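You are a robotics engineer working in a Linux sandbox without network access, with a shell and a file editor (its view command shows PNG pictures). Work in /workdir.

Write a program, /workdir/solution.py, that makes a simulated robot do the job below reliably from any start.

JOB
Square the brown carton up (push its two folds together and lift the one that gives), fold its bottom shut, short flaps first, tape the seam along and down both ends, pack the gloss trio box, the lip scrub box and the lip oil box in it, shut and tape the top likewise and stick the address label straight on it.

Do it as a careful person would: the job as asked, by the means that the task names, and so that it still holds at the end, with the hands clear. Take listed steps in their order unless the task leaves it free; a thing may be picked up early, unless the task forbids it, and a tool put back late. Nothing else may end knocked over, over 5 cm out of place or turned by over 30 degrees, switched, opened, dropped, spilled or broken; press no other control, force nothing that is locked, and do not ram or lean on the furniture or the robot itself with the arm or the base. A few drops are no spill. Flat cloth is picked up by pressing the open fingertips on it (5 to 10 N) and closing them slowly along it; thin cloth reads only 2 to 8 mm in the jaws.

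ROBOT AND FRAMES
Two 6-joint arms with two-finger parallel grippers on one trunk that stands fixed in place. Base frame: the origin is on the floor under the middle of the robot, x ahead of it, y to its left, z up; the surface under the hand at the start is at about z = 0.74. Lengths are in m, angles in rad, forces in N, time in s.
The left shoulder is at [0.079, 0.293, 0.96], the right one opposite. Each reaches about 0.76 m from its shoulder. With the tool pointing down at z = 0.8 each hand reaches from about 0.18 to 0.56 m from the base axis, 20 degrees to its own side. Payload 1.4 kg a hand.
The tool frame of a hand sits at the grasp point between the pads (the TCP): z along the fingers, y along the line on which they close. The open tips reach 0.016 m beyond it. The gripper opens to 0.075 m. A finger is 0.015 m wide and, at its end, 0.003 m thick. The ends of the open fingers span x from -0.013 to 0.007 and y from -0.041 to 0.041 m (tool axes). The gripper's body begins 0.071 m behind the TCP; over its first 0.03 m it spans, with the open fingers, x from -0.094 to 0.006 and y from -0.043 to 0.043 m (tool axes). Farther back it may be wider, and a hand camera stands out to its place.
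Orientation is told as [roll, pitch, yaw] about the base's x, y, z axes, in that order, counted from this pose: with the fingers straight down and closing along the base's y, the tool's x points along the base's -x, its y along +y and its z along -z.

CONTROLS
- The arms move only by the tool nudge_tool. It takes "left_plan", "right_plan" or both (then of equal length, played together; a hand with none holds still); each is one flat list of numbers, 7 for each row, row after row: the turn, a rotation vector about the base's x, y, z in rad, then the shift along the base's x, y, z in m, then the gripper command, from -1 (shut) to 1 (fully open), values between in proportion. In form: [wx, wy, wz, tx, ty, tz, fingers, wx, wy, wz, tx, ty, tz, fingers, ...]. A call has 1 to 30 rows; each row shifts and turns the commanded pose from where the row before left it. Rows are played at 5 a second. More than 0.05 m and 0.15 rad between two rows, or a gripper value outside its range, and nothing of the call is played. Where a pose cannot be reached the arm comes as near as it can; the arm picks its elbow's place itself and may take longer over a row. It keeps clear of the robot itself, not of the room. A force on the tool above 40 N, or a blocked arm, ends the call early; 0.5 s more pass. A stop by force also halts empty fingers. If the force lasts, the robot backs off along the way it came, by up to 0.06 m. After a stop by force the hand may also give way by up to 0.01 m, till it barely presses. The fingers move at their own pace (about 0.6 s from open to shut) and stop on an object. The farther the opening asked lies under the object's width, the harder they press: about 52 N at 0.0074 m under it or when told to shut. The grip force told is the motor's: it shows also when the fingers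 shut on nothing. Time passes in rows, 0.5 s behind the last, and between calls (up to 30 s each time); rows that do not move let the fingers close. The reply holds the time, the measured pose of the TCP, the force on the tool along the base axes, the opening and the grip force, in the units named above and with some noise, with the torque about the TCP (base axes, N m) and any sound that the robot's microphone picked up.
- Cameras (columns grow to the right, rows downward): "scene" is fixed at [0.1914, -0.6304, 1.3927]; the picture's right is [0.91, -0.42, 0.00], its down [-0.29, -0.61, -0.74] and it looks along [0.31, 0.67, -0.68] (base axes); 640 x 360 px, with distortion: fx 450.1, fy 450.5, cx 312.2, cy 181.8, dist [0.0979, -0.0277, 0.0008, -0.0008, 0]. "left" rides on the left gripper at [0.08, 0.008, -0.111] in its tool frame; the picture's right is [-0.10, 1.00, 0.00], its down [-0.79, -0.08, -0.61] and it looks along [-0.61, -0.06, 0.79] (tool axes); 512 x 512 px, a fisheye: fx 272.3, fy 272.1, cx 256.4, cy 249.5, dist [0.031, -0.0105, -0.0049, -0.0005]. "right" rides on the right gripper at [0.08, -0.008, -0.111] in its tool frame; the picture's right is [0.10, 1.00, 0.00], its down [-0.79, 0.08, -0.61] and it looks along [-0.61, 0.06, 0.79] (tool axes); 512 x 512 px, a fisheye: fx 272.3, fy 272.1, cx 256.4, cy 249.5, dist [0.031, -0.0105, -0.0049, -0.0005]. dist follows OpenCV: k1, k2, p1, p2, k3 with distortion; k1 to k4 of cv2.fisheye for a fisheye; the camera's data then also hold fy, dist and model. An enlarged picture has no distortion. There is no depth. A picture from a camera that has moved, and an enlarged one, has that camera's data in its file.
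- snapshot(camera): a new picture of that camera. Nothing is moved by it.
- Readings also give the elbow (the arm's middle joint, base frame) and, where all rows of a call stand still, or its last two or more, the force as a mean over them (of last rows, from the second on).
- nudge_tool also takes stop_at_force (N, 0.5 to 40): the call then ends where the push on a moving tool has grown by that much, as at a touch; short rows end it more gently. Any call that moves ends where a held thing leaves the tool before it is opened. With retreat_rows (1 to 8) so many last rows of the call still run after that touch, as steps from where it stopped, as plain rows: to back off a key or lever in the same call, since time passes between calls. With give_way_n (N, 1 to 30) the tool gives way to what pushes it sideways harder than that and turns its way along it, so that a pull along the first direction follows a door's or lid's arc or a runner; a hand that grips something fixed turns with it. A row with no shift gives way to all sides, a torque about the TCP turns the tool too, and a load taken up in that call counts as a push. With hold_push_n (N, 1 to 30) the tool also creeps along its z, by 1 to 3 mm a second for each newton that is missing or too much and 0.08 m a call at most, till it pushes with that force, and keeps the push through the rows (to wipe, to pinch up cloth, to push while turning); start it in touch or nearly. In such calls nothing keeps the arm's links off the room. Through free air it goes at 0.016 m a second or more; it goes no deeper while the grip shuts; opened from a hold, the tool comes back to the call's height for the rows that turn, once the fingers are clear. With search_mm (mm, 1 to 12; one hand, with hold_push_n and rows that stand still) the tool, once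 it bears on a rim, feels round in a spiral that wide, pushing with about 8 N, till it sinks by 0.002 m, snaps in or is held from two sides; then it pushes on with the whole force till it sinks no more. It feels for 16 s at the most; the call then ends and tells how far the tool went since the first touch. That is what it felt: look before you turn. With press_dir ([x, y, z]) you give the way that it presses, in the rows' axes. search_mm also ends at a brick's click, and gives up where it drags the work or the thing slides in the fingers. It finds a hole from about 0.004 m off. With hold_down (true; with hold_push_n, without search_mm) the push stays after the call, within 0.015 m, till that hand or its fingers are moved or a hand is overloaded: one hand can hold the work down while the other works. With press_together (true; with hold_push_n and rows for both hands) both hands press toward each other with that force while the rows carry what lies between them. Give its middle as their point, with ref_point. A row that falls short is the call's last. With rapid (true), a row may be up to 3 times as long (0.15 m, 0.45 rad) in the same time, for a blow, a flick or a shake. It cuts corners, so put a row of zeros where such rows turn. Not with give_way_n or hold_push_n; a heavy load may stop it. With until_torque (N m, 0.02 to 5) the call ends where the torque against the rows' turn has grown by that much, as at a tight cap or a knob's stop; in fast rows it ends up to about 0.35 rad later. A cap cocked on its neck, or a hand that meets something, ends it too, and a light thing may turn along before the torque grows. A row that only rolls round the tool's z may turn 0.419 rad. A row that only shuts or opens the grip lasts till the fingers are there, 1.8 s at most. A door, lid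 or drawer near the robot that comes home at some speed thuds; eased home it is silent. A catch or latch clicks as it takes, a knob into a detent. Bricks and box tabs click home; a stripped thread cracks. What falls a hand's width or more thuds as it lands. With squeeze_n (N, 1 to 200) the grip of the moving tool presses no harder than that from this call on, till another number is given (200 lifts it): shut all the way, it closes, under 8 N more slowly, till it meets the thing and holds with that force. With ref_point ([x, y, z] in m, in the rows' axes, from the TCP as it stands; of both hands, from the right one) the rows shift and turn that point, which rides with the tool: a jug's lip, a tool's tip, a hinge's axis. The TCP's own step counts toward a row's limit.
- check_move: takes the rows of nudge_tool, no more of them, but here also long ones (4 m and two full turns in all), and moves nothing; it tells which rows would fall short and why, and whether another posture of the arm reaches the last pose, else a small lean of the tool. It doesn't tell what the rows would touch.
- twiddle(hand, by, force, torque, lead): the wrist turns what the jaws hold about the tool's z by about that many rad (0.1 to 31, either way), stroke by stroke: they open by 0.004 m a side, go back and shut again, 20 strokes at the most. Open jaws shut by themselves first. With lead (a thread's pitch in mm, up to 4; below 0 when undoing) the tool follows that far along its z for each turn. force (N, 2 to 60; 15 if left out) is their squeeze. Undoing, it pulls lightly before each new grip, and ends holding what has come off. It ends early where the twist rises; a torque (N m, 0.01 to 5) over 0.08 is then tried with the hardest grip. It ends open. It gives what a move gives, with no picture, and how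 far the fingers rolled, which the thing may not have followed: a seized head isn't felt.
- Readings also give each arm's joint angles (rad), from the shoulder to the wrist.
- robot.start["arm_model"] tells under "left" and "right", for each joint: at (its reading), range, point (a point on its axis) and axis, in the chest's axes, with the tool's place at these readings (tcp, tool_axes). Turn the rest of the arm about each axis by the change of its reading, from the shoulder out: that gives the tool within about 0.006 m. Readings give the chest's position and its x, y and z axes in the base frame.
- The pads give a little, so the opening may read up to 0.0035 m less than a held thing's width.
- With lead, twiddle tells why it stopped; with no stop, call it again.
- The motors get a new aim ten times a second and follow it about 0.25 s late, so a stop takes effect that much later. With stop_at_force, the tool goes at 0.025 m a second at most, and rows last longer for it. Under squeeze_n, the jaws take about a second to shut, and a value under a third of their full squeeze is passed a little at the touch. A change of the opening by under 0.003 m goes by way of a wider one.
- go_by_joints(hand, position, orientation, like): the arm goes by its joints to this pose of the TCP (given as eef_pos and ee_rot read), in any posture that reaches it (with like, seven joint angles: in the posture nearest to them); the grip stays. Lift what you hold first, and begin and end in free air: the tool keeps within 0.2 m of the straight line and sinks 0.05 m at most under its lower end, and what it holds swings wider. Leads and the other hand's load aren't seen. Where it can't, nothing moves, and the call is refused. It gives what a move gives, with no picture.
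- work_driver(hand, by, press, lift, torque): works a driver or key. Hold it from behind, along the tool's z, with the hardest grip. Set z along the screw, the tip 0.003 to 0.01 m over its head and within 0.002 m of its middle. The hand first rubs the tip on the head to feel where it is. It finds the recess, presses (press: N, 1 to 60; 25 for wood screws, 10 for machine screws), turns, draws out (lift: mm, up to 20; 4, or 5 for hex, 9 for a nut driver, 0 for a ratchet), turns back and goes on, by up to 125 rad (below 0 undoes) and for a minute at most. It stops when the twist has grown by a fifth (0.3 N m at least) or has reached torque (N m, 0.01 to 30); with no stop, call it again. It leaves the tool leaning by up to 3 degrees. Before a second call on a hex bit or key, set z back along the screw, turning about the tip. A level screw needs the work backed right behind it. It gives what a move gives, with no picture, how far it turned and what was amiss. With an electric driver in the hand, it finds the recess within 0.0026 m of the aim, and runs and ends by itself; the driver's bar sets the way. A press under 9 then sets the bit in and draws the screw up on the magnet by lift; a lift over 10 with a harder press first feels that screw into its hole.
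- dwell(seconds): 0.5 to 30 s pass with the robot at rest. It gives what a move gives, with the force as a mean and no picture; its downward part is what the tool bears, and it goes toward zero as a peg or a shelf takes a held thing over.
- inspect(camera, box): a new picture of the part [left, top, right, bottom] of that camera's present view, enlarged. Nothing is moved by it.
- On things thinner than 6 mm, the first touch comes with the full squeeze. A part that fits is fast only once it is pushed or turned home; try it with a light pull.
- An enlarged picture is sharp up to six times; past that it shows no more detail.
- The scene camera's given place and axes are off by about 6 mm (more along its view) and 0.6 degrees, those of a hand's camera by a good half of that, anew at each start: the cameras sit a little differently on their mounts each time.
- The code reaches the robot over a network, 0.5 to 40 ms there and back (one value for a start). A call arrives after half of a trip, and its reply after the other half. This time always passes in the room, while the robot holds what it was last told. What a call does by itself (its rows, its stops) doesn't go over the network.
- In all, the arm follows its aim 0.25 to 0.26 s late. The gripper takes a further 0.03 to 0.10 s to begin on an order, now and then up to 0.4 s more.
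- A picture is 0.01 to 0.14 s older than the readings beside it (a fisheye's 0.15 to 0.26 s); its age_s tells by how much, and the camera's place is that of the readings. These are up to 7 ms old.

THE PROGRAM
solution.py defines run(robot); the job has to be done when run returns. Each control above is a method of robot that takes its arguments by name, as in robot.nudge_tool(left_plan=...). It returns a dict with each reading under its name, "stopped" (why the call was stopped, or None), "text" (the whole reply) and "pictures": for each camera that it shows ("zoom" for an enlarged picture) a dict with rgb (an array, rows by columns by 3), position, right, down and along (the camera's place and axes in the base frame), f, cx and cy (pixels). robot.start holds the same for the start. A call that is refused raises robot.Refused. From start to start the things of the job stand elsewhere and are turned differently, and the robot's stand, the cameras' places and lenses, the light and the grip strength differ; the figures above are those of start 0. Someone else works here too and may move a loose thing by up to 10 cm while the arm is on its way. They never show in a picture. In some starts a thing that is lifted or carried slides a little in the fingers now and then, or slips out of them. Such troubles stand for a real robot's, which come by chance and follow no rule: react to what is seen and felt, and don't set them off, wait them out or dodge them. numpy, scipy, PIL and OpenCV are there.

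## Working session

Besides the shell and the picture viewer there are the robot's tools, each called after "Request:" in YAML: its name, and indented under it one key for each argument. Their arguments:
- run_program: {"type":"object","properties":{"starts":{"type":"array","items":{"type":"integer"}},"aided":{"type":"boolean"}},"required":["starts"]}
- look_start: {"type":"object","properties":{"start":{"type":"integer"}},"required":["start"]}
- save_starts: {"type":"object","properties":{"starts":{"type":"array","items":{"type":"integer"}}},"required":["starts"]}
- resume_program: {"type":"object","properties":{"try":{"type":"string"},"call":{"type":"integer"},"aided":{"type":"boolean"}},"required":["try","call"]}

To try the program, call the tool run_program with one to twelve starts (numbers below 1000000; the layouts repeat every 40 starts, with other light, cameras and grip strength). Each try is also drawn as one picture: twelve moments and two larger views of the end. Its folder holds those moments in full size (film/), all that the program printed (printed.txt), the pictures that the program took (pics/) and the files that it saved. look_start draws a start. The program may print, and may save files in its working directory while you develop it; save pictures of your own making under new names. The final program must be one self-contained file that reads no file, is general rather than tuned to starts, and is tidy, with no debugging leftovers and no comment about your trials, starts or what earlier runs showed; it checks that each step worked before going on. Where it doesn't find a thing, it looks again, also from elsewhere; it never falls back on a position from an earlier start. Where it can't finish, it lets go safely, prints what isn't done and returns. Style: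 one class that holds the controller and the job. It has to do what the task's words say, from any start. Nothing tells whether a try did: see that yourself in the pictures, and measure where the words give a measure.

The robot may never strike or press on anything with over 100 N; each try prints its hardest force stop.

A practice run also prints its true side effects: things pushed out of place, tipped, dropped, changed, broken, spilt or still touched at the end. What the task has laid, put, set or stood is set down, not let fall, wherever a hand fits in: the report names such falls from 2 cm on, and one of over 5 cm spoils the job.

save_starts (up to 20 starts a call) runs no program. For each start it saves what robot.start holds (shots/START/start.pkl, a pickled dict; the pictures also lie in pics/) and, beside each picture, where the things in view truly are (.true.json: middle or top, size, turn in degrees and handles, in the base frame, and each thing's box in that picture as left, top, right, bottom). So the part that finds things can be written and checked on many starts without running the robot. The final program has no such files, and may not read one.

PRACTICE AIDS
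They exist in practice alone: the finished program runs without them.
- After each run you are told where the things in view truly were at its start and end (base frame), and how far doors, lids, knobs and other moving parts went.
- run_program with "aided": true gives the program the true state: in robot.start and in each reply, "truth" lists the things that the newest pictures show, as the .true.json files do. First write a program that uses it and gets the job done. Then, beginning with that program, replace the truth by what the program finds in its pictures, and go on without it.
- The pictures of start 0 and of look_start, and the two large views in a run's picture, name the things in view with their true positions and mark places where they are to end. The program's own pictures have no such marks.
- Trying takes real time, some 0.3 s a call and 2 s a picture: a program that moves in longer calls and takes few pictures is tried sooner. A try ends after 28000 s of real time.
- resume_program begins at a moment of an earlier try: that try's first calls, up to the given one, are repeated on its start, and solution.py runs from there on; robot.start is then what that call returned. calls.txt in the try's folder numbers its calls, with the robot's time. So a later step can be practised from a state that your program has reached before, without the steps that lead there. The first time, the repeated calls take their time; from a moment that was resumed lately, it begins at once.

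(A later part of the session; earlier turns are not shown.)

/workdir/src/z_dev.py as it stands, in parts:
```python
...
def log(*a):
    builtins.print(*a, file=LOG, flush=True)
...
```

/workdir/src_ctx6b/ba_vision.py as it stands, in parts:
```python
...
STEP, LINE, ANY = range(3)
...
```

Request:
run_program:
  starts: [2,5,10,11,14,22]
  aided: true

```text
start 2: the program ran to its end; ended at 391 s after 186 calls; force stops 0; side effects: none; picture: runs/049_start2/film.png
truly, at the start (base frame, m): gloss trio box middle [0.502, 0.077, 0.753], turned -14.0 degrees; brown carton inside top [0.423, -0.163, 0.823], turned -111.0 degrees; lip scrub box middle [0.272, 0.04, 0.76], turned -80.0 degrees; lip oil box middle [0.38, 0.081, 0.756], turned -100.0 degrees; address label middle [0.539, 0.219, 0.815], turned -78.0 degrees; brown carton back bottom flap middle [0.322, -0.296, 0.751], turned to 0.0 degrees (shut 90.0, open 0.0); brown carton front bottom flap middle [0.379, -0.146, 0.742], turned to 0.0 degrees (shut 90.0, open 0.0); brown carton left bottom flap middle [0.394, -0.12, 0.748], turned to 0.0 degrees (shut 90.0, open 0.0); brown carton right bottom flap middle [0.315, -0.325, 0.745], turned to -0.0 degrees (shut 90.0, open 0.0); brown carton back wall middle [0.407, -0.328, 0.751], turned to 178.0 degrees (shut 90.0, open 0.0); label feeder middle [0.565, 0.224, 0.777], turned -78.0 degrees; brown carton left wall middle [0.475, -0.151, 0.748], turned to 2.0 degrees (shut 90.0, open 0.0); brown carton right wall middle [0.396, -0.357, 0.745], turned to 2.0 degrees (shut 90.0, open 0.0); brown carton back top flap middle [0.492, -0.361, 0.751], turned to 0.0 degrees (shut 90.0, open 0.0); brown carton left top flap middle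 [0.557, -0.183, 0.748], turned to 0.0 degrees (shut 90.0, open 0.0); brown carton front top flap middle [0.55, -0.212, 0.742], turned to 0.0 degrees (shut 90.0, open 0.0)
truly, at the end (base frame, m): brown carton middle [0.421, -0.044, 0.742], turned -96.0 degrees; gloss trio box middle [0.258, 0.192, 0.753], turned -74.0 degrees; lip scrub box middle [0.347, 0.261, 0.76], turned -7.0 degrees; lip oil box middle [0.348, 0.36, 0.756], turned 12.0 degrees; brown carton left bottom flap middle [0.345, 0.066, 0.823], turned to -0.0 degrees (shut 90.0, open 0.0); brown carton left wall middle [0.432, 0.056, 0.823], turned to 82.1 degrees (shut 90.0, open 0.0); brown carton right bottom flap middle [0.321, -0.157, 0.822], turned to -0.0 degrees (shut 90.0, open 0.0); brown carton right wall middle [0.408, -0.166, 0.823], turned to 82.1 degrees (shut 90.0, open 0.0); red tape gun middle [0.436, -0.572, 0.769], turned -4.0 degrees; label feeder middle [0.565, 0.224, 0.777], turned -78.0 degrees; brown carton back bottom flap middle [0.328, -0.056, 0.904], turned to -0.0 degrees (shut 90.0, open 0.0); brown carton left top flap middle [0.519, 0.047, 0.823], turned to 0.0 degrees (shut 90.0, open 0.0); brown carton right top flap middle [0.495, -0.175, 0.822], turned to -0.0 degrees (shut 90.0, open 0.0); brown carton back wall middle [0.419, -0.066, 0.904], turned to 97.9 degrees (shut 90.0, open 0.0); brown carton front bottom flap middle [0.33, -0.034, 0.742], turned to 0.1 degrees (shut 90.0, open 0.0); brown carton back top flap middle [0.51, -0.075, 0.904], turned to -0.0 degrees (shut 90.0, open 0.0)
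truly, parts that move: brown carton back bottom flap turns from 90 (shut) to 0 (open) degrees: 0 at the start, 0 to 0 on the way, -0 at the end; brown carton front bottom flap turns from 90 (shut) to 0 (open) degrees: 0 at the start, 0 to 0.1 on the way, 0.1 at the end; brown carton left bottom flap turns from 90 (shut) to 0 (open) degrees: 0 at the start, 0 to 0 on the way, -0 at the end; brown carton right bottom flap turns from 90 (shut) to 0 (open) degrees: -0 at the start, -0 to -0 on the way, -0 at the end; brown carton back wall turns from 90 (shut) to 0 (open) degrees: 178 at the start, 50.9 to 178 on the way, 97.9 at the end; brown carton left wall turns from 90 (shut) to 0 (open) degrees: 2 at the start, 2 to 129.1 on the way, 82.1 at the end; brown carton right wall turns from 90 (shut) to 0 (open) degrees: 2 at the start, 2 to 129.1 on the way, 82.1 at the end; brown carton back top flap turns from 90 (shut) to 0 (open) degrees: 0 at the start, 0 to 0 on the way, -0 at the end
Trying to square the carton up: the carton does not stay square.
Not done: square the carton up; stand the carton bottom up; fold the bottom's short flaps; fold the bottom's long flaps; tape the bottom; tip the carton on its end; stand the carton on its bottom; pack the gloss trio box; pack the lip oil box; pack the lip scrub box; fold the top's short flaps; fold the top's long flaps; tape the top; put the tape gun back; stick the label on

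start 5: the program ran to its end; ended at 889 s after 403 calls; force stops 0; side effects: none; picture: runs/049_start5/film.png
truly, at the start (base frame, m): gloss trio box middle [0.425, 0.046, 0.753], turned -35.0 degrees; brown carton inside top [0.413, -0.134, 0.823], turned -98.0 degrees; lip scrub box middle [0.273, 0.024, 0.76], turned 167.0 degrees; lip oil box middle [0.445, 0.183, 0.756], turned 49.0 degrees; address label middle [0.593, 0.163, 0.815], turned -66.0 degrees; brown carton back bottom flap middle [0.343, -0.285, 0.751], turned to 0.0 degrees (shut 90.0, open 0.0); brown carton front bottom flap middle [0.366, -0.127, 0.742], turned to 0.0 degrees (shut 90.0, open 0.0); brown carton left bottom flap middle [0.375, -0.098, 0.748], turned to 0.0 degrees (shut 90.0, open 0.0); brown carton right bottom flap middle [0.343, -0.316, 0.745], turned to -0.0 degrees (shut 90.0, open 0.0); brown carton back wall middle [0.434, -0.299, 0.751], turned to 178.0 degrees (shut 90.0, open 0.0); brown carton left wall middle [0.461, -0.111, 0.748], turned to 2.0 degrees (shut 90.0, open 0.0); brown carton right wall middle [0.43, -0.329, 0.745], turned to 2.0 degrees (shut 90.0, open 0.0); brown carton back top flap middle [0.524, -0.312, 0.751], turned to 0.0 degrees (shut 90.0, open 0.0); brown carton front top flap middle [0.547, -0.153, 0.742], turned to 0.0 degrees (shut 90.0, open 0.0); brown carton left top flap middle [0.548, -0.123, 0.748], turned to 0.0 degrees (shut 90.0, open 0.0); red tape gun middle [0.43, -0.481, 0.769], turned 5.0 degrees
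truly, at the end (base frame, m): brown carton middle [0.361, -0.103, 0.853], turned 74.0 degrees; gloss trio box middle [0.457, 0.284, 0.753], turned -1.0 degrees; brown carton inside top [0.426, -0.036, 0.857], turned 74.0 degrees; lip scrub box middle [0.359, 0.254, 0.76], turned -99.0 degrees; address label middle [0.593, 0.164, 0.815], turned -66.0 degrees; brown carton back top flap middle [0.316, 0.075, 0.854], turned to 5.5 degrees (shut 90.0, open 0.0); brown carton left top flap middle [0.298, -0.005, 0.965], turned to 1.0 degrees (shut 90.0, open 0.0); brown carton back wall middle [0.405, 0.055, 0.854], turned to 92.4 degrees (shut 90.0, open 0.0); red tape gun middle [0.445, -0.459, 0.769], turned 43.0 degrees; brown carton left wall middle [0.382, -0.028, 0.965], turned to 87.6 degrees (shut 90.0, open 0.0); brown carton back bottom flap middle [0.443, 0.002, 0.852], turned to 90.1 degrees (shut 90.0, open 0.0); brown carton left bottom flap middle [0.427, -0.041, 0.925], turned to 89.9 degrees (shut 90.0, open 0.0); brown carton front top flap middle [0.273, -0.078, 0.853], turned to 0.4 degrees (shut 90.0, open 0.0); brown carton right top flap middle [0.3, 0.004, 0.743], turned to 1.2 degrees (shut 90.0, open 0.0); label feeder middle [0.617, 0.174, 0.777], turned -66.0 degrees; brown carton front bottom flap middle [0.421, -0.077, 0.855], turned to 90.2 degrees (shut 90.0, open 0.0)
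truly, parts that move: brown carton back bottom flap turns from 90 (shut) to 0 (open) degrees: 0 at the start, -7.3 to 90.3 on the way, 90.1 at the end; brown carton front bottom flap turns from 90 (shut) to 0 (open) degrees: 0 at the start, -1.5 to 90.3 on the way, 90.2 at the end; brown carton left bottom flap turns from 90 (shut) to 0 (open) degrees: 0 at the start, 0 to 144.3 on the way, 89.9 at the end; brown carton right bottom flap turns from 90 (shut) to 0 (open) degrees: -0 at the start, -0 to 137.9 on the way, 89.9 at the end; brown carton back wall turns from 90 (shut) to 0 (open) degrees: 178 at the start, 48 to 178 on the way, 92.4 at the end; brown carton left wall turns from 90 (shut) to 0 (open) degrees: 2 at the start, 2 to 132 on the way, 87.6 at the end; brown carton right wall turns from 90 (shut) to 0 (open) degrees: 2 at the start, 2 to 132 on the way, 87.6 at the end; brown carton back top flap turns from 90 (shut) to 0 (open) degrees: 0 at the start, -1 to 18 on the way, 5.5 at the end
Trying to pack the gloss trio box: the left hand finds no room for its work.
Not done: pack the gloss trio box; pack the lip oil box; pack the lip scrub box; fold the top's short flaps; fold the top's long flaps; tape the top; put the tape gun back; stick the label on

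start 10: the program ran to its end; ended at 486 s after 226 calls; force stops 0; side effects: none; picture: runs/049_start10/film.png
truly, at the start (base frame, m): brown carton middle [0.389, -0.069, 0.742], turned -89.0 degrees; gloss trio box middle [0.301, 0.168, 0.753], turned -110.0 degrees; brown carton inside top [0.345, -0.07, 0.823], turned -89.0 degrees; lip scrub box middle [0.567, 0.395, 0.76], turned 128.0 degrees; lip oil box middle [0.407, 0.194, 0.756], turned -104.0 degrees; address label middle [0.583, 0.23, 0.815], turned -104.0 degrees; brown carton left bottom flap middle [0.301, -0.04, 0.748], turned to 0.0 degrees (shut 90.0, open 0.0); brown carton front bottom flap middle [0.298, -0.071, 0.742], turned to 0.0 degrees (shut 90.0, open 0.0); brown carton left wall middle [0.389, -0.039, 0.748], turned to 2.0 degrees (shut 90.0, open 0.0); brown carton back bottom flap middle [0.301, -0.23, 0.751], turned to 0.0 degrees (shut 90.0, open 0.0); brown carton right bottom flap middle [0.306, -0.261, 0.745], turned to -0.0 degrees (shut 90.0, open 0.0); brown carton back wall middle [0.392, -0.229, 0.751], turned to 178.0 degrees (shut 90.0, open 0.0); brown carton left top flap middle [0.476, -0.037, 0.748], turned to 0.0 degrees (shut 90.0, open 0.0); brown carton right wall middle [0.393, -0.259, 0.745], turned to 2.0 degrees (shut 90.0, open 0.0); brown carton front top flap middle [0.481, -0.067, 0.742], turned to 0.0 degrees (shut 90.0, open 0.0); brown carton back top flap middle [0.484, -0.227, 0.751], turned to 0.0 degrees (shut 90.0, open 0.0)
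truly, at the end (base frame, m): brown carton middle [0.381, 0.068, 0.871], turned -102.0 degrees; gloss trio box middle [0.326, 0.27, 0.753], turned -7.0 degrees; brown carton inside top [0.461, 0.051, 0.916], turned -102.0 degrees; lip scrub box middle [0.567, 0.395, 0.76], turned 128.0 degrees; brown carton front bottom flap middle [0.381, 0.068, 0.963], turned to 0.6 degrees (shut 90.0, open 0.0); brown carton left bottom flap middle [0.473, 0.118, 0.92], turned to 87.2 degrees (shut 90.0, open 0.0); brown carton left wall middle [0.483, 0.158, 0.871], turned to 87.6 degrees (shut 90.0, open 0.0); red tape gun middle [0.429, -0.495, 0.769], turned 3.0 degrees; brown carton left top flap middle [0.483, 0.158, 0.784], turned to -0.0 degrees (shut 90.0, open 0.0); brown carton front top flap middle [0.382, 0.068, 0.78], turned to 1.1 degrees (shut 90.0, open 0.0); brown carton right bottom flap middle [0.447, -0.022, 0.924], turned to 81.5 degrees (shut 90.0, open 0.0); brown carton back bottom flap middle [0.541, 0.028, 0.963], turned to -1.3 degrees (shut 90.0, open 0.0); brown carton back wall middle [0.54, 0.028, 0.871], turned to 92.4 degrees (shut 90.0, open 0.0); label feeder middle [0.608, 0.224, 0.777], turned -104.0 degrees; brown carton right wall middle [0.438, -0.061, 0.871], turned to 87.6 degrees (shut 90.0, open 0.0); brown carton back top flap middle [0.539, 0.029, 0.78], turned to 0.5 degrees (shut 90.0, open 0.0)
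truly, parts that move: brown carton left bottom flap turns from 90 (shut) to 0 (open) degrees: 0 at the start, 0 to 144.2 on the way, 87.2 at the end; brown carton front bottom flap turns from 90 (shut) to 0 (open) degrees: 0 at the start, -1 to 0.6 on the way, 0.6 at the end; brown carton left wall turns from 90 (shut) to 0 (open) degrees: 2 at the start, 2 to 135 on the way, 87.6 at the end; brown carton back bottom flap turns from 90 (shut) to 0 (open) degrees: 0 at the start, -9 to 0.8 on the way, -1.3 at the end; brown carton right bottom flap turns from 90 (shut) to 0 (open) degrees: -0 at the start, -0 to 135.6 on the way, 81.5 at the end; brown carton back wall turns from 90 (shut) to 0 (open) degrees: 178 at the start, 45 to 178 on the way, 92.4 at the end; brown carton left top flap turns from 90 (shut) to 0 (open) degrees: 0 at the start, 0 to 0 on the way, -0 at the end; brown carton right wall turns from 90 (shut) to 0 (open) degrees: 2 at the start, 2 to 135 on the way, 87.6 at the end
Trying to fold the bottom's long flaps: a move was stopped (out of reach).
Not done: fold the bottom's long flaps; tape the bottom; tip the carton on its end; stand the carton on its bottom; pack the gloss trio box; pack the lip oil box; pack the lip scrub box; fold the top's short flaps; fold the top's long flaps; tape the top; put the tape gun back; stick the label on

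start 11: the program ran to its end; ended at 374 s after 183 calls; force stops 0; side effects: none; picture: runs/049_start11/film.png
truly, at the start (base frame, m): gloss trio box middle [0.366, -0.014, 0.753], turned -43.0 degrees; brown carton inside top [0.431, -0.224, 0.823], turned -119.0 degrees; lip scrub box middle [0.389, 0.259, 0.76], turned 33.0 degrees; lip oil box middle [0.551, 0.024, 0.756], turned 43.0 degrees; address label middle [0.634, 0.184, 0.815], turned -109.0 degrees; brown carton left bottom flap middle [0.408, -0.177, 0.748], turned to 0.0 degrees (shut 90.0, open 0.0); brown carton front bottom flap middle [0.39, -0.201, 0.742], turned to 0.0 degrees (shut 90.0, open 0.0); brown carton left wall middle [0.484, -0.219, 0.748], turned to 2.0 degrees (shut 90.0, open 0.0); brown carton back bottom flap middle [0.313, -0.342, 0.751], turned to 0.0 degrees (shut 90.0, open 0.0); brown carton right bottom flap middle [0.302, -0.37, 0.745], turned to -0.0 degrees (shut 90.0, open 0.0); brown carton back wall middle [0.393, -0.385, 0.751], turned to 178.0 degrees (shut 90.0, open 0.0); brown carton left top flap middle [0.561, -0.261, 0.748], turned to 0.0 degrees (shut 90.0, open 0.0); brown carton right wall middle [0.379, -0.412, 0.745], turned to 2.0 degrees (shut 90.0, open 0.0); brown carton front top flap middle [0.55, -0.289, 0.742], turned to 0.0 degrees (shut 90.0, open 0.0); brown carton back top flap middle [0.473, -0.429, 0.751], turned to 0.0 degrees (shut 90.0, open 0.0); brown carton right top flap middle [0.456, -0.454, 0.745], turned to -0.0 degrees (shut 90.0, open 0.0)
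truly, at the end (base frame, m): brown carton middle [0.427, -0.003, 0.742], turned -95.0 degrees; gloss trio box middle [0.34, 0.347, 0.753], turned 10.0 degrees; lip scrub box middle [0.389, 0.259, 0.76], turned 33.0 degrees; lip oil box middle [0.296, 0.224, 0.756], turned 119.0 degrees; address label middle [0.634, 0.184, 0.815], turned -109.0 degrees; brown carton left bottom flap middle [0.348, 0.107, 0.823], turned to -0.1 degrees (shut 90.0, open 0.0); brown carton left wall middle [0.436, 0.099, 0.823], turned to 83.4 degrees (shut 90.0, open 0.0); brown carton back bottom flap middle [0.334, -0.014, 0.904], turned to -0.1 degrees (shut 90.0, open 0.0); brown carton back wall middle [0.425, -0.021, 0.904], turned to 96.6 degrees (shut 90.0, open 0.0); brown carton left top flap middle [0.523, 0.091, 0.823], turned to 1.2 degrees (shut 90.0, open 0.0); brown carton right bottom flap middle [0.329, -0.116, 0.823], turned to -0.0 degrees (shut 90.0, open 0.0); red tape gun middle [0.475, -0.56, 0.769], turned -8.0 degrees; brown carton right wall middle [0.417, -0.124, 0.823], turned to 83.4 degrees (shut 90.0, open 0.0); brown carton back top flap middle [0.516, -0.029, 0.904], turned to -0.0 degrees (shut 90.0, open 0.0); brown carton front bottom flap middle [0.336, 0.005, 0.742], turned to 0.5 degrees (shut 90.0, open 0.0); brown carton right top flap middle [0.504, -0.131, 0.823], turned to -0.1 degrees (shut 90.0, open 0.0)
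truly, parts that move: brown carton left bottom flap turns from 90 (shut) to 0 (open) degrees: 0 at the start, -0.1 to 0 on the way, -0.1 at the end; brown carton front bottom flap turns from 90 (shut) to 0 (open) degrees: 0 at the start, 0 to 0.5 on the way, 0.5 at the end; brown carton left wall turns from 90 (shut) to 0 (open) degrees: 2 at the start, 2 to 129.9 on the way, 83.4 at the end; brown carton back bottom flap turns from 90 (shut) to 0 (open) degrees: 0 at the start, -0.1 to 0 on the way, -0.1 at the end; brown carton right bottom flap turns from 90 (shut) to 0 (open) degrees: -0 at the start, -0 to -0 on the way, -0 at the end; brown carton back wall turns from 90 (shut) to 0 (open) degrees: 178 at the start, 50.1 to 178 on the way, 96.6 at the end; brown carton left top flap turns from 90 (shut) to 0 (open) degrees: 0 at the start, 0 to 1.6 on the way, 1.2 at the end; brown carton right wall turns from 90 (shut) to 0 (open) degrees: 2 at the start, 2 to 129.9 on the way, 83.4 at the end
Trying to square the carton up: the carton does not stay square.
Not done: square the carton up; stand the carton bottom up; fold the bottom's short flaps; fold the bottom's long flaps; tape the bottom; tip the carton on its end; stand the carton on its bottom; pack the gloss trio box; pack the lip oil box; pack the lip scrub box; fold the top's short flaps; fold the top's long flaps; tape the top; put the tape gun back; stick the label on

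start 14: the program ran to its end; ended at 888 s after 406 calls; force stops 1, the hardest at 40 N; side effects: none; picture: runs/049_start14/film.png
truly, at the start (base frame, m): gloss trio box middle [0.375, 0.044, 0.753], turned 27.0 degrees; brown carton inside top [0.484, -0.18, 0.823], turned -121.0 degrees; lip scrub box middle [0.483, 0.262, 0.76], turned 103.0 degrees; lip oil box middle [0.364, 0.238, 0.756], turned -40.0 degrees; address label middle [0.628, 0.11, 0.815], turned -95.0 degrees; brown carton front bottom flap middle [0.444, -0.156, 0.742], turned to 0.0 degrees (shut 90.0, open 0.0); brown carton left bottom flap middle [0.462, -0.132, 0.748], turned to 0.0 degrees (shut 90.0, open 0.0); brown carton back bottom flap middle [0.362, -0.294, 0.751], turned to 0.0 degrees (shut 90.0, open 0.0); brown carton right bottom flap middle [0.351, -0.322, 0.745], turned to -0.0 degrees (shut 90.0, open 0.0); brown carton left wall middle [0.538, -0.176, 0.748], turned to 2.0 degrees (shut 90.0, open 0.0); brown carton back wall middle [0.441, -0.34, 0.751], turned to 178.0 degrees (shut 90.0, open 0.0); brown carton right wall middle [0.426, -0.366, 0.745], turned to 2.0 degrees (shut 90.0, open 0.0); brown carton left top flap middle [0.613, -0.221, 0.748], turned to 0.0 degrees (shut 90.0, open 0.0); brown carton front top flap middle [0.601, -0.249, 0.742], turned to 0.0 degrees (shut 90.0, open 0.0); brown carton back top flap middle [0.52, -0.386, 0.751], turned to 0.0 degrees (shut 90.0, open 0.0); brown carton right top flap middle [0.501, -0.41, 0.745], turned to -0.0 degrees (shut 90.0, open 0.0)
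truly, at the end (base frame, m): brown carton middle [0.3, -0.026, 0.792], turned 90.0 degrees; gloss trio box middle [0.407, -0.033, 0.76], turned -90.0 degrees; lip scrub box middle [0.483, 0.262, 0.76], turned 103.0 degrees; lip oil box middle [0.359, -0.038, 0.763], turned -89.0 degrees; address label middle [0.628, 0.11, 0.815], turned -95.0 degrees; brown carton right top flap middle [0.382, 0.089, 0.88], turned to -1.2 degrees (shut 90.0, open 0.0); brown carton right wall middle [0.382, 0.088, 0.792], turned to 87.7 degrees (shut 90.0, open 0.0); red tape gun middle [0.399, -0.518, 0.769], turned 36.0 degrees; brown carton left top flap middle [0.381, -0.136, 0.88], turned to -1.2 degrees (shut 90.0, open 0.0); brown carton front top flap middle [0.302, -0.026, 0.884], turned to 3.5 degrees (shut 90.0, open 0.0); brown carton right bottom flap middle [0.383, 0.048, 0.745], turned to 89.7 degrees (shut 90.0, open 0.0); brown carton back top flap middle [0.464, -0.021, 0.884], turned to -0.4 degrees (shut 90.0, open 0.0); brown carton left wall middle [0.381, -0.135, 0.792], turned to 87.7 degrees (shut 90.0, open 0.0); brown carton back wall middle [0.463, -0.021, 0.792], turned to 92.3 degrees (shut 90.0, open 0.0); brown carton front bottom flap middle [0.34, -0.026, 0.742], turned to 90.0 degrees (shut 90.0, open 0.0); brown carton left bottom flap middle [0.379, -0.095, 0.745], turned to 89.7 degrees (shut 90.0, open 0.0)
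truly, parts that move: brown carton front bottom flap turns from 90 (shut) to 0 (open) degrees: 0 at the start, -1.7 to 90.3 on the way, 90 at the end; brown carton left bottom flap turns from 90 (shut) to 0 (open) degrees: 0 at the start, 0 to 141.2 on the way, 89.7 at the end; brown carton back bottom flap turns from 90 (shut) to 0 (open) degrees: 0 at the start, 0 to 90.3 on the way, 90 at the end; brown carton right bottom flap turns from 90 (shut) to 0 (open) degrees: -0 at the start, -0 to 145.4 on the way, 89.7 at the end; brown carton left wall turns from 90 (shut) to 0 (open) degrees: 2 at the start, 2 to 135 on the way, 87.7 at the end; brown carton back wall turns from 90 (shut) to 0 (open) degrees: 178 at the start, 45 to 178 on the way, 92.3 at the end; brown carton right wall turns from 90 (shut) to 0 (open) degrees: 2 at the start, 2 to 135 on the way, 87.7 at the end; brown carton left top flap turns from 90 (shut) to 0 (open) degrees: 0 at the start, -1.2 to 1.4 on the way, -1.2 at the end
Trying to pack the lip oil box: a move was stopped (stopped in row 5 (left hand): the force on the tool passed its limit at 40 N (the readings are from after the stop); the commanded pose is now the measured one).
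Not done: pack the lip oil box; pack the lip scrub box; fold the top's short flaps; fold the top's long flaps; tape the top; put the tape gun back; stick the label on

start 22: the program ran to its end; ended at 626 s after 275 calls; force stops 0; side effects: none; picture: runs/049_start22/film.png
truly, at the start (base frame, m): brown carton middle [0.47, -0.034, 0.742], turned -103.0 degrees; gloss trio box middle [0.311, 0.195, 0.753], turned 74.0 degrees; brown carton inside top [0.426, -0.024, 0.823], turned -103.0 degrees; lip scrub box middle [0.453, 0.29, 0.76], turned 32.0 degrees; lip oil box middle [0.478, 0.195, 0.756], turned -178.0 degrees; address label middle [0.643, 0.223, 0.815], turned -94.0 degrees; brown carton front bottom flap middle [0.381, -0.014, 0.742], turned to 0.0 degrees (shut 90.0, open 0.0); brown carton left bottom flap middle [0.391, 0.015, 0.748], turned to 0.0 degrees (shut 90.0, open 0.0); brown carton back bottom flap middle [0.345, -0.169, 0.751], turned to 0.0 degrees (shut 90.0, open 0.0); brown carton right bottom flap middle [0.342, -0.2, 0.745], turned to -0.0 degrees (shut 90.0, open 0.0); brown carton left wall middle [0.477, -0.005, 0.748], turned to 2.0 degrees (shut 90.0, open 0.0); brown carton back wall middle [0.434, -0.19, 0.751], turned to 178.0 degrees (shut 90.0, open 0.0); brown carton right wall middle [0.427, -0.219, 0.745], turned to 2.0 degrees (shut 90.0, open 0.0); brown carton left top flap middle [0.562, -0.024, 0.748], turned to 0.0 degrees (shut 90.0, open 0.0); brown carton front top flap middle [0.559, -0.055, 0.742], turned to 0.0 degrees (shut 90.0, open 0.0); label feeder middle [0.669, 0.221, 0.777], turned -94.0 degrees
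truly, at the end (base frame, m): brown carton middle [0.37, -0.111, 0.871], turned -33.0 degrees; gloss trio box middle [0.311, 0.195, 0.753], turned 74.0 degrees; brown carton inside top [0.414, -0.042, 0.916], turned -33.0 degrees; lip scrub box middle [0.453, 0.29, 0.76], turned 32.0 degrees; lip oil box middle [0.338, 0.317, 0.756], turned -176.0 degrees; address label middle [0.643, 0.223, 0.815], turned -94.0 degrees; brown carton left wall middle [0.323, 0.017, 0.871], turned to 87.6 degrees (shut 90.0, open 0.0); brown carton left bottom flap middle [0.356, -0.006, 0.919], turned to 89.5 degrees (shut 90.0, open 0.0); brown carton back bottom flap middle [0.447, -0.004, 0.947], turned to 52.0 degrees (shut 90.0, open 0.0); brown carton back wall middle [0.464, 0.023, 0.871], turned to 92.4 degrees (shut 90.0, open 0.0); brown carton left top flap middle [0.323, 0.017, 0.784], turned to 0.3 degrees (shut 90.0, open 0.0); brown carton front bottom flap middle [0.387, -0.084, 0.947], turned to 51.5 degrees (shut 90.0, open 0.0); brown carton right bottom flap middle [0.477, -0.081, 0.918], turned to 89.7 degrees (shut 90.0, open 0.0); brown carton front top flap middle [0.37, -0.11, 0.78], turned to 0.7 degrees (shut 90.0, open 0.0); brown carton right wall middle [0.511, -0.105, 0.871], turned to 87.6 degrees (shut 90.0, open 0.0); label feeder middle [0.669, 0.221, 0.777], turned -94.0 degrees
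truly, parts that move: brown carton front bottom flap turns from 90 (shut) to 0 (open) degrees: 0 at the start, -0.9 to 90.3 on the way, 51.5 at the end; brown carton left bottom flap turns from 90 (shut) to 0 (open) degrees: 0 at the start, 0 to 140 on the way, 89.5 at the end; brown carton back bottom flap turns from 90 (shut) to 0 (open) degrees: 0 at the start, -1.5 to 90.3 on the way, 52 at the end; brown carton right bottom flap turns from 90 (shut) to 0 (open) degrees: -0 at the start, -0 to 146.8 on the way, 89.7 at the end; brown carton left wall turns from 90 (shut) to 0 (open) degrees: 2 at the start, 2 to 135 on the way, 87.6 at the end; brown carton back wall turns from 90 (shut) to 0 (open) degrees: 178 at the start, 45 to 178 on the way, 92.4 at the end; brown carton right wall turns from 90 (shut) to 0 (open) degrees: 2 at the start, 2 to 135 on the way, 87.6 at the end; brown carton left top flap turns from 90 (shut) to 0 (open) degrees: 0 at the start, 0 to 0.3 on the way, 0.3 at the end
Trying to tape the bottom: a move was stopped (out of reach).
Not done: tape the bottom; tip the carton on its end; stand the carton on its bottom; pack the gloss trio box; pack the lip oil box; pack the lip scrub box; fold the top's short flaps; fold the top's long flaps; tape the top; put the tape gun back; stick the label on
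```

```bash
cd /workdir; cat > lg.sh <<'EOF'
#!/bin/sh
# lg.sh RUN [from-pattern]: compact log
grep -v "^left_\|^right_\|^time\|^find\|^cal\|^lef$\|^chest\|^{'" runs/$1/log.txt | sed -n "/${2:-STEP 2}/,\$p" | grep -v "recognize.*0\.[3-9][0-9] 0\.[3-9][0-9] moved [0-9] " | sed 's/ the / /g; s/carton true //; s/flaps //; s/STEP \([0-9]*\) .* call/S\1/; s/ real.*//' | cut -c1-${3:-200}
EOF
chmod +x lg.sh; for n in 5 10 14 22; do echo "== $n"; ./lg.sh 049_start$n; done; grep -h "^NOT\|find label" runs/049_*/log.txt | cut -c1-60
```

```text
== 5
S2 142 t270
  #39 recognize flat carton 0.72 0.31 moved 18 err -2,0 0.3 at 411,-151 -91 locate:1095
  #41 399,-29,824 u-25,-97,0 skew -4 0,1,1,-1/0,0,1,0 | guess off 13,-30,0 0,0,14 | fit 0.35 err 2,1,0 0,0,0 -1 1,2,0,-2 square:1346
S3 183 t361
  #43 366,-20,871 u-15,-99,0 skew 1 0,0,0,1/0,1,0,1 | guess off 14,0,-1 0,0,-1 | fit 0.39 err 5,-1,-1 0,0,0 -0 -1,-2,-3,1 stand_up:1397
S4 198 t412
  #45 371,-23,871 u2,-100,0 skew 6 0,0,0,1/0,1,0,1 | guess off 9,3,-1 0,0,-1 | fit 0.43 err 2,-3,-1 0,0,0 -0 0,-1,-3,2 place_carton:1432
  #47 377,-30,871 u4,-100,0 skew 2 83,87,-1,-1/0,1,0,0 | guess off -4,4,-1 0,0,-1 | fit 0.38 err 4,-1,-1 0,0,0 0 0,0,-4,2 fold_short_flaps:1522
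S5 251 t540
  #49 411,-89,871 u85,-53,0 skew 2 83,87,-1,0/0,1,0,0 | guess off 9,-1,-1 0,0,0 | fit 0.43 err 5,-2,-1 0,0,0 -0 -2,-1,-4,1 place_carton:1432
  #51 414,-98,871 u84,-55,0 skew 2 90,89,52,51/0,1,0,1 | guess off 2,7,-1 0,0,1 | fit 0.43 err 1,0,-1 0,0,0 0 -4,-1,0,0 fold_long_flaps:1530
S6 291 t628
  #54 recognize tape gun 0.64 0.55 moved 24 err 3,2 -0.0 at 432,-462 44 locate:1095
  #58 413,-99,870 u84,-54,0 skew 2 90,90,90,90/0,1,-1,2 | guess off 2,1,0 0,0,0 | fit 0.33 err 4,0,0 0,0,0 -1 -6,-4,-1,2 tape:1656
S7 374 t802
  #60 384,-27,870 u-95,31,0 skew -2 1,0,6,0/90,90,90,90 | guess off -4,7,-14 -31,-85,-3 | fit 0.32 err 23,-2,-16 -29,-85,-2 3 83,86,84,93 tip_over:1405
     (truth used)
S8 388 t843
  #62 367,-18,854 u-1,-4,100 skew -2 1,1,6,0/90,90,90,90 | guess off 13,-2,3 -2,1,-1 | fit 0.35 err 4,-7,0 -2,0,0 2 -2,-1,-1,1 tip_over:1405
S9 401 t878
TROUBLE left hand finds no room for its work ['<lambda>:1749', 'pack:1662', 'place_carton:1419', 'choose:805']
END call 403 t889
== 10
S2 125 t234
  #35 recognize flat carton 0.74 0.26 moved 3 err -3,-1 0.0 at 388,-159 -90 locate:1095
  #37 393,-70,824 u-3,-100,0 skew 2 0,0,0,0/0,0,0,0 | guess off -5,2,0 0,0,2 | fit 0.41 err 3,3,0 0,0,0 -0 1,2,0,0 square:1346
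S3 153 t302
  #39 332,-27,871 u32,-95,0 skew 18 0,0,0,0/0,0,0,0 | guess off 48,7,-1 0,0,-19 | fit 0.25 err 37,9,-1 0,0,-19 -18 0,5,0,0 stand_up:1397
     (truth used)
S4 167 t343
  #41 377,-32,871 u0,-100,0 skew 10 0,0,0,0/0,0,0,1 | guess off 3,12,0 0,0,0 | fit 0.45 err 6,0,-1 0,0,0 0 -1,-1,-1,0 place_carton:1432
  #43 382,-37,871 u-3,-100,0 skew 2 82,87,-1,-1/0,0,0,1 | guess off 1,5,-1 0,0,2 | fit 0.51 err 5,2,-1 0,0,0 1 0,-1,-3,1 fold_short_flaps:1522
S5 220 t468
STOP place_carton:1426<fold_long_flaps:1528 time_s: 477.3
left hand out of reach, approached as far as arm can: row 8 (row 8: arm would meet other arm; short by 0.002 m and 0.07 rad)
TROUBLE a move was stopped (out of reach) ['fold_long_flaps:1528', 'place_carton:1426', 'move:762', 'play:1896', 'play:737']
END call 226 t486
== 14
S2 109 t208
  #33 recognize flat carton 0.70 0.29 moved 3 err -3,1 -0.1 at 475,-274 -121 locate:1095
  #35 recognize flat carton 0.76 0.29 moved 13 err -1,0 0.1 at 422,-142 -90 locate:1095
  #37 426,-69,823 u-3,-100,0 skew -6 0,1,0,0/0,0,1,0 | guess off -5,19,0 0,0,2 | fit 0.40 err 1,-2,0 0,0,0 -1 2,0,0,-2 square:1346
S3 153 t304
  #39 368,-20,871 u-5,-100,0 skew -4 0,0,0,1/0,1,0,1 | guess off 12,0,-1 0,0,3 | fit 0.34 err -3,-1,-1 0,0,2 2 -1,-1,-4,0 stand_up:1397
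S4 167 t345
  #41 370,-21,871 u-5,-100,0 skew 1 88,86,0,-1/0,1,0,1 | guess off -4,0,-1 0,0,2 | fit 0.43 err 1,-2,-1 0,0,0 -0 1,1,-3,1 fold_short_flaps:1522
S5 206 t441
  #43 414,-82,871 u84,-54,0 skew 2 88,85,0,0/0,1,0,1 | guess off 6,2,-1 0,0,1 | fit 0.44 err 3,-3,-1 0,0,0 -0 -1,0,-4,1 place_carton:1432
  #45 420,-93,871 u81,-59,0 skew 2 89,89,52,52/0,1,0,1 | guess off -3,7,-1 0,0,3 | fit 0.50 err 2,-2,-1 0,0,0 0 0,-2,0,0 fold_long_flaps:1530
S6 246 t528
  #48 recognize tape gun 0.60 0.55 moved 14 err 4,-1 0.2 at 403,-531 36 locate:1095
  #52 420,-93,870 u81,-59,0 skew 2 90,90,90,90/0,1,0,1 | guess off 2,-2,0 0,0,0 | fit 0.34 err 2,0,0 0,0,1 -0 -2,-4,-1,0 tape:1656
S7 329 t700
  #54 370,-21,854 u1,4,-100 skew 2 90,90,90,90/1,1,0,1 | guess off 10,1,3 -2,1,-1 | fit 0.36 err -1,-5,1 -2,1,0 -2 -2,-5,1,1 tip_over:1405
S8 342 t736
  #56 368,-15,793 u98,-18,0 skew -2 1,1,0,2/90,90,90,90 | guess off 12,-5,3 0,0,-5 | fit 0.45 err 4,2,3 0,0,0 -0 0,-1,-1,-2 tip_over:1405
S9 356 t775
  #58 381,-20,793 u0,-100,0 skew -2 1,1,1,1/90,90,90,90 | guess off -1,0,3 0,0,0 | fit 0.49 err -2,-3,3 0,0,0 -0 0,-1,-1,-1 place_carton:1432
S10 389 t847
STOP set_down:1181<pack:1684 time_s: 878.5
TROUBLE a move was stopped (stopped in row 5 (left hand): force on tool passed its limit at 40 N (the readings are from after stop); commanded pose is now measured one) ['<lambda>:1749', 'pack:1684', 
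END call 406 t888
== 22
S2 111 t228
  #37 418,-14,824 u-14,-99,0 skew 2 0,0,0,0/0,0,0,0 | guess off -3,-33,0 0,0,8 | fit 0.46 err 3,-1,0 0,0,0 -0 -2,0,1,-3 square:1346
S3 153 t326
  #39 371,-18,871 u-20,-98,0 skew -3 0,0,0,0/0,0,1,1 | guess off 9,-2,-1 0,0,1 | fit 0.40 err 5,1,-1 0,0,0 0 -1,-2,-3,1 stand_up:1397
S4 168 t372
  #41 375,-28,871 u1,-100,0 skew 2 0,0,0,1/0,0,1,1 | guess off 5,8,-1 0,0,-1 | fit 0.44 err 4,-1,-1 0,0,0 -0 0,0,-3,1 place_carton:1432
  #43 375,-27,871 u0,-100,0 skew 2 89,85,-1,-1/0,0,1,0 | guess off 4,-2,-1 0,0,0 | fit 0.41 err 3,-1,-1 0,0,0 -0 0,0,-3,1 fold_short_flaps:1522
S5 221 t496
  #45 418,-38,871 u85,-53,0 skew 2 89,84,-1,0/0,0,1,0 | guess off 2,-2,-1 0,0,0 | fit 0.43 err 5,-2,-1 0,0,0 -0 0,1,-4,1 place_carton:1432
  #47 421,-43,871 u84,-54,0 skew 2 90,90,52,52/0,0,1,1 | guess off 1,3,-1 0,0,1 | fit 0.50 err 4,-1,-1 0,0,-1 1 -2,-3,0,0 fold_long_flaps:1530
S6 261 t587
STOP tape:1650<logged:1912 time_s: 619.0
r
TROUBLE a move was stopped (out of reach) ['tape:1650', 'go:875', 'play:1896', 'play:737']
END call 275 t626
find label feeder 0.39 -11,-1 0.8 at 603,211 -104
find label feeder 0.36 -7,0 1.2 at 643,175 -108
find label feeder 0.34 -8,2 1.3 at 644,105 -94
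find label feeder 0.41 -7,-1 -2.2 at 554,225 -80
find label feeder 0.36 -8,-2 -2.0 at 665,220 -96
find label feeder 0.35 -5,3 3.4 at 594,185 -62
```

```bash
cd /workdir; grep -A9 "^STOP" runs/049_start14/log.txt | cut -c1-150; grep "^{'" runs/049_start14/log.txt | cut -c1-250; grep -A22 "STEP 9" runs/049_start14/moves.txt | tail -12 | cut -c1-130; tail -9 runs/049_start14/moves.txt | cut -c1-130; echo; grep "^{'" runs/049_start22/log.txt | cut -c1-350;  grep -A20 "^STOP" runs/049_start22/log.txt | grep -i "reach\|right_eef"; tail -5 runs/049_start22/moves.txt | cut -c1-130
```

```text
STOP set_down:1181<pack:1684 time_s: 878.5
left_eef_pos: [0.3781, -0.0561, 0.7999]
left_ee_rot: [0.203, -0.06, -1.683]
left_force: [-1.1, 1.1, 3.9]
left_moment: [-0.27, -0.09, -0.01]
left_grip_width: 0.0309
left_grasp_force: 53.6
left_joint angles: [0.942, 0.902, 0.0, 1.255, 0.803, 1.681, -0.745]
left_elbow: [0.1918, 0.1172, 1.1246]
right_eef_pos: [0.294, -0.4027, 1.0235]
{'left': ['-53,53,71,55,90,37', '-53,55,72,53,90,37']} {'left': '-53,53,72,49,86,37', 'right': '-23,-6,100,70,92,1'}
371 t813 locate:1095<fetch:1241 l:361,296,836 lag11,-4,0 F-1,0,1 w75 q-18,26,113,50,74,55 rw=88 rbf=90 bw=92 bbf=90 fbf=90
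374 t818 pick:1148<fetch:1243 l:354,339,834 lag10,-1,0 F1,-1,-3 w75 q7,23,112,46,91,-2 rw=88 rbf=90 bbf=90 bw=92 lw=88 fbf=90
377 t821 pick:1158<fetch:1243 l:365,337,800 lag2,1,-1 F1,1,2 w75 q6,28,113,39,91,-2 rw=88 rbf=90 bbf=90 bw=92 fbf=90 lw=88
378 t823 pick:1160<fetch:1243 l:366,337,764 lag1,1,0 F0,1,2 w75 q6,34,115,32,90,-2 rw=88 rbf=90 bbf=90 fbf=90 bw=92 lw=88
379 t825 pick:1161<fetch:1243 l:366,338,764 lag2,0,0 F1,1,5 w48 q6,34,115,32,90,-2 rw=88 rbf=90 bbf=90 fbf=90 bw=92 lw=88
380 t827 pick:1166<fetch:1243 l:367,338,821 lag0,0,3 F0,0,-4 w48 q6,26,111,43,90,-2 rw=88 rbf=90 bbf=90 bw=92 fbf=90
381 t832 pack:1681<logged:1912 l:391,-19,977 lag10,-4,-3 F-4,5,-3 w48 q-49,33,64,64,89,41 bw=92 lw=88 rw=88 bbf=90 fbf=90 lbf=90
382 t835 pack:1683<logged:1912 l:400,-23,816 lag0,0,-2 F-7,7,0 w48 q-48,60,52,67,90,42 bw=92 bbf=90 fbf=90 lbf=90 rbf=90 lw=88 rw=
383 t837 set_down:1177<pack:1684 l:399,-22,795 lag1,-1,-1 F0,0,1 w48 q-48,62,53,65,90,42 bbf=90 bw=92 fbf=90 lbf=90 rbf=90 lw=88 r
384 t839 set_down:1181<pack:1684 l:407,-31,776 lag-7,9,-2 F1,-1,4 w48 q-49,63,55,59,90,42 bbf=90 bw=92 lbf=90 fbf=90 rbf=90 lw=88 
385 t841 set_down:1184<pack:1684 l:406,-30,776 lag-7,8,-3 F-4,4,2 w48 q-48,63,55,59,90,42 bbf=90 bw=92 lbf=90 fbf=90 rbf=90 lw=88 
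386 t842 set_down:1185<pack:1684 l:407,-31,776 lag-7,9,-2 F-2,0,3 w64 q-48,63,55,59,90,42 bbf=90 bw=92 lbf=90 fbf=90 rbf=90 lw=88 
397 t860 pick:1158<fetch:1243 l:355,235,802 lag4,-1,-3 F1,0,2 w75 q-17,27,115,38,90,23 rw=88 rbf=90 fbf=90 bbf=90 bw=92
398 t862 pick:1160<fetch:1243 l:358,234,765 lag1,1,-1 F0,0,3 w75 q-17,33,116,32,90,23 rw=88 rbf=90 fbf=90 bbf=90 bw=92
399 t864 pick:1161<fetch:1243 l:358,234,765 lag1,1,-1 F0,0,4 w30 q-17,33,116,32,90,23 rw=88 rbf=90 fbf=90 bbf=90 bw=92
400 t866 pick:1166<fetch:1243 l:360,235,823 lag0,-1,1 F0,1,-4 w30 q-17,25,112,43,90,23 rw=88 rbf=90 bbf=90 fbf=90 bw=92
401 t872 pack:1681<logged:1912 l:340,-23,976 lag8,0,-2 F-4,6,-4 w30 q-54,36,58,76,89,35 lw=88 rw=88 bw=92 fbf=90 lbf=90 rbf=90
402 t876 pack:1683<logged:1912 l:345,-32,847 lag4,11,-33 F-3,5,13 w30 q-53,47,69,61,94,37 fbf=90 lw=88 lbf=90 bbf=90 bw=92 rbf=90
403 t877 set_down:1177<pack:1684 l:360,-52,839 lag-13,32,-46 F-1,4,25 w30 q-53,48,68,55,94,37 ftf=12 fbf=90 lw=88 lbf=90 bw=92 bbf
405 t887 rest:909<withdraw:1754 l:312,278,1002 lag8,0,9 F-1,-1,2 w75 q-6,-8,107,68,92,0 rw=88 ftf=4 rbf=90 lw=88 bw=92 fbf=90
406 t888 rest:909<withdraw:1754 r:293,-411,1021 lag2,2,-11 F-1,0,0 w75 q-23,-6,100,70,92,1 rw=88 ftf=4 rbf=90 lw=88 bw=92 fbf=90

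{'right': ['-47,35,92,43,75,102', '-42,22,87,38,71,89', '-37,10,83,33,67,76', '-33,-2,78,27,63,63', '-28,-15,73,22,59,51', '-23,-27,68,17,55,38', '-17,-28,70,12,53,23', '-10,-16,78,8,52,8', '-2,-5,86,4,51,-8', '5,7,94,1,50,-24', '9,12,99,-1,49,-32']} {'left': '-4,-7,104,67,90,-1', 'right': '-53,-34,74,-14,35,66'}
right_eef_pos: [0.2239, -0.2515, 1.5172]
TROUBLE a move was stopped (out of reach) ['tape:1650', 'go:875', 'play:1896', 'play:737']
270 t609 pick:1160<take_gun:1550 r:412,-563,765 lag0,1,0 F0,0,2 w60 q-48,45,97,34,76,106 lw=88 lbf=90 bbf=52 bw=92 fbf=52 rbf=90
271 t610 pick:1161<take_gun:1550 r:412,-563,765 lag0,1,0 F-2,0,4 w22 q-48,45,97,34,76,106 lw=88 lbf=90 bbf=52 bw=92 fbf=52 rbf=90
272 t613 pick:1166<take_gun:1550 r:413,-562,819 lag-1,0,6 F-1,0,-7 w22 q-48,39,94,44,76,106 lw=88 lbf=90 bbf=52 bw=92 fbf=52 rbf=9
274 t620 rest:909<withdraw:1754 l:321,277,1012 lag-3,0,-2 F3,-1,1 w75 q-4,-7,104,67,90,-1 lw=88 lbf=90 bbf=52 bw=92 fbf=52 rbf=90
275 t626 rest:909<withdraw:1754 r:285,-403,1030 lag9,-8,-21 F0,0,1 w75 q-26,-12,103,70,87,-3 lw=88 lbf=90 bbf=52 bw=92 fbf=52 rbf=
```

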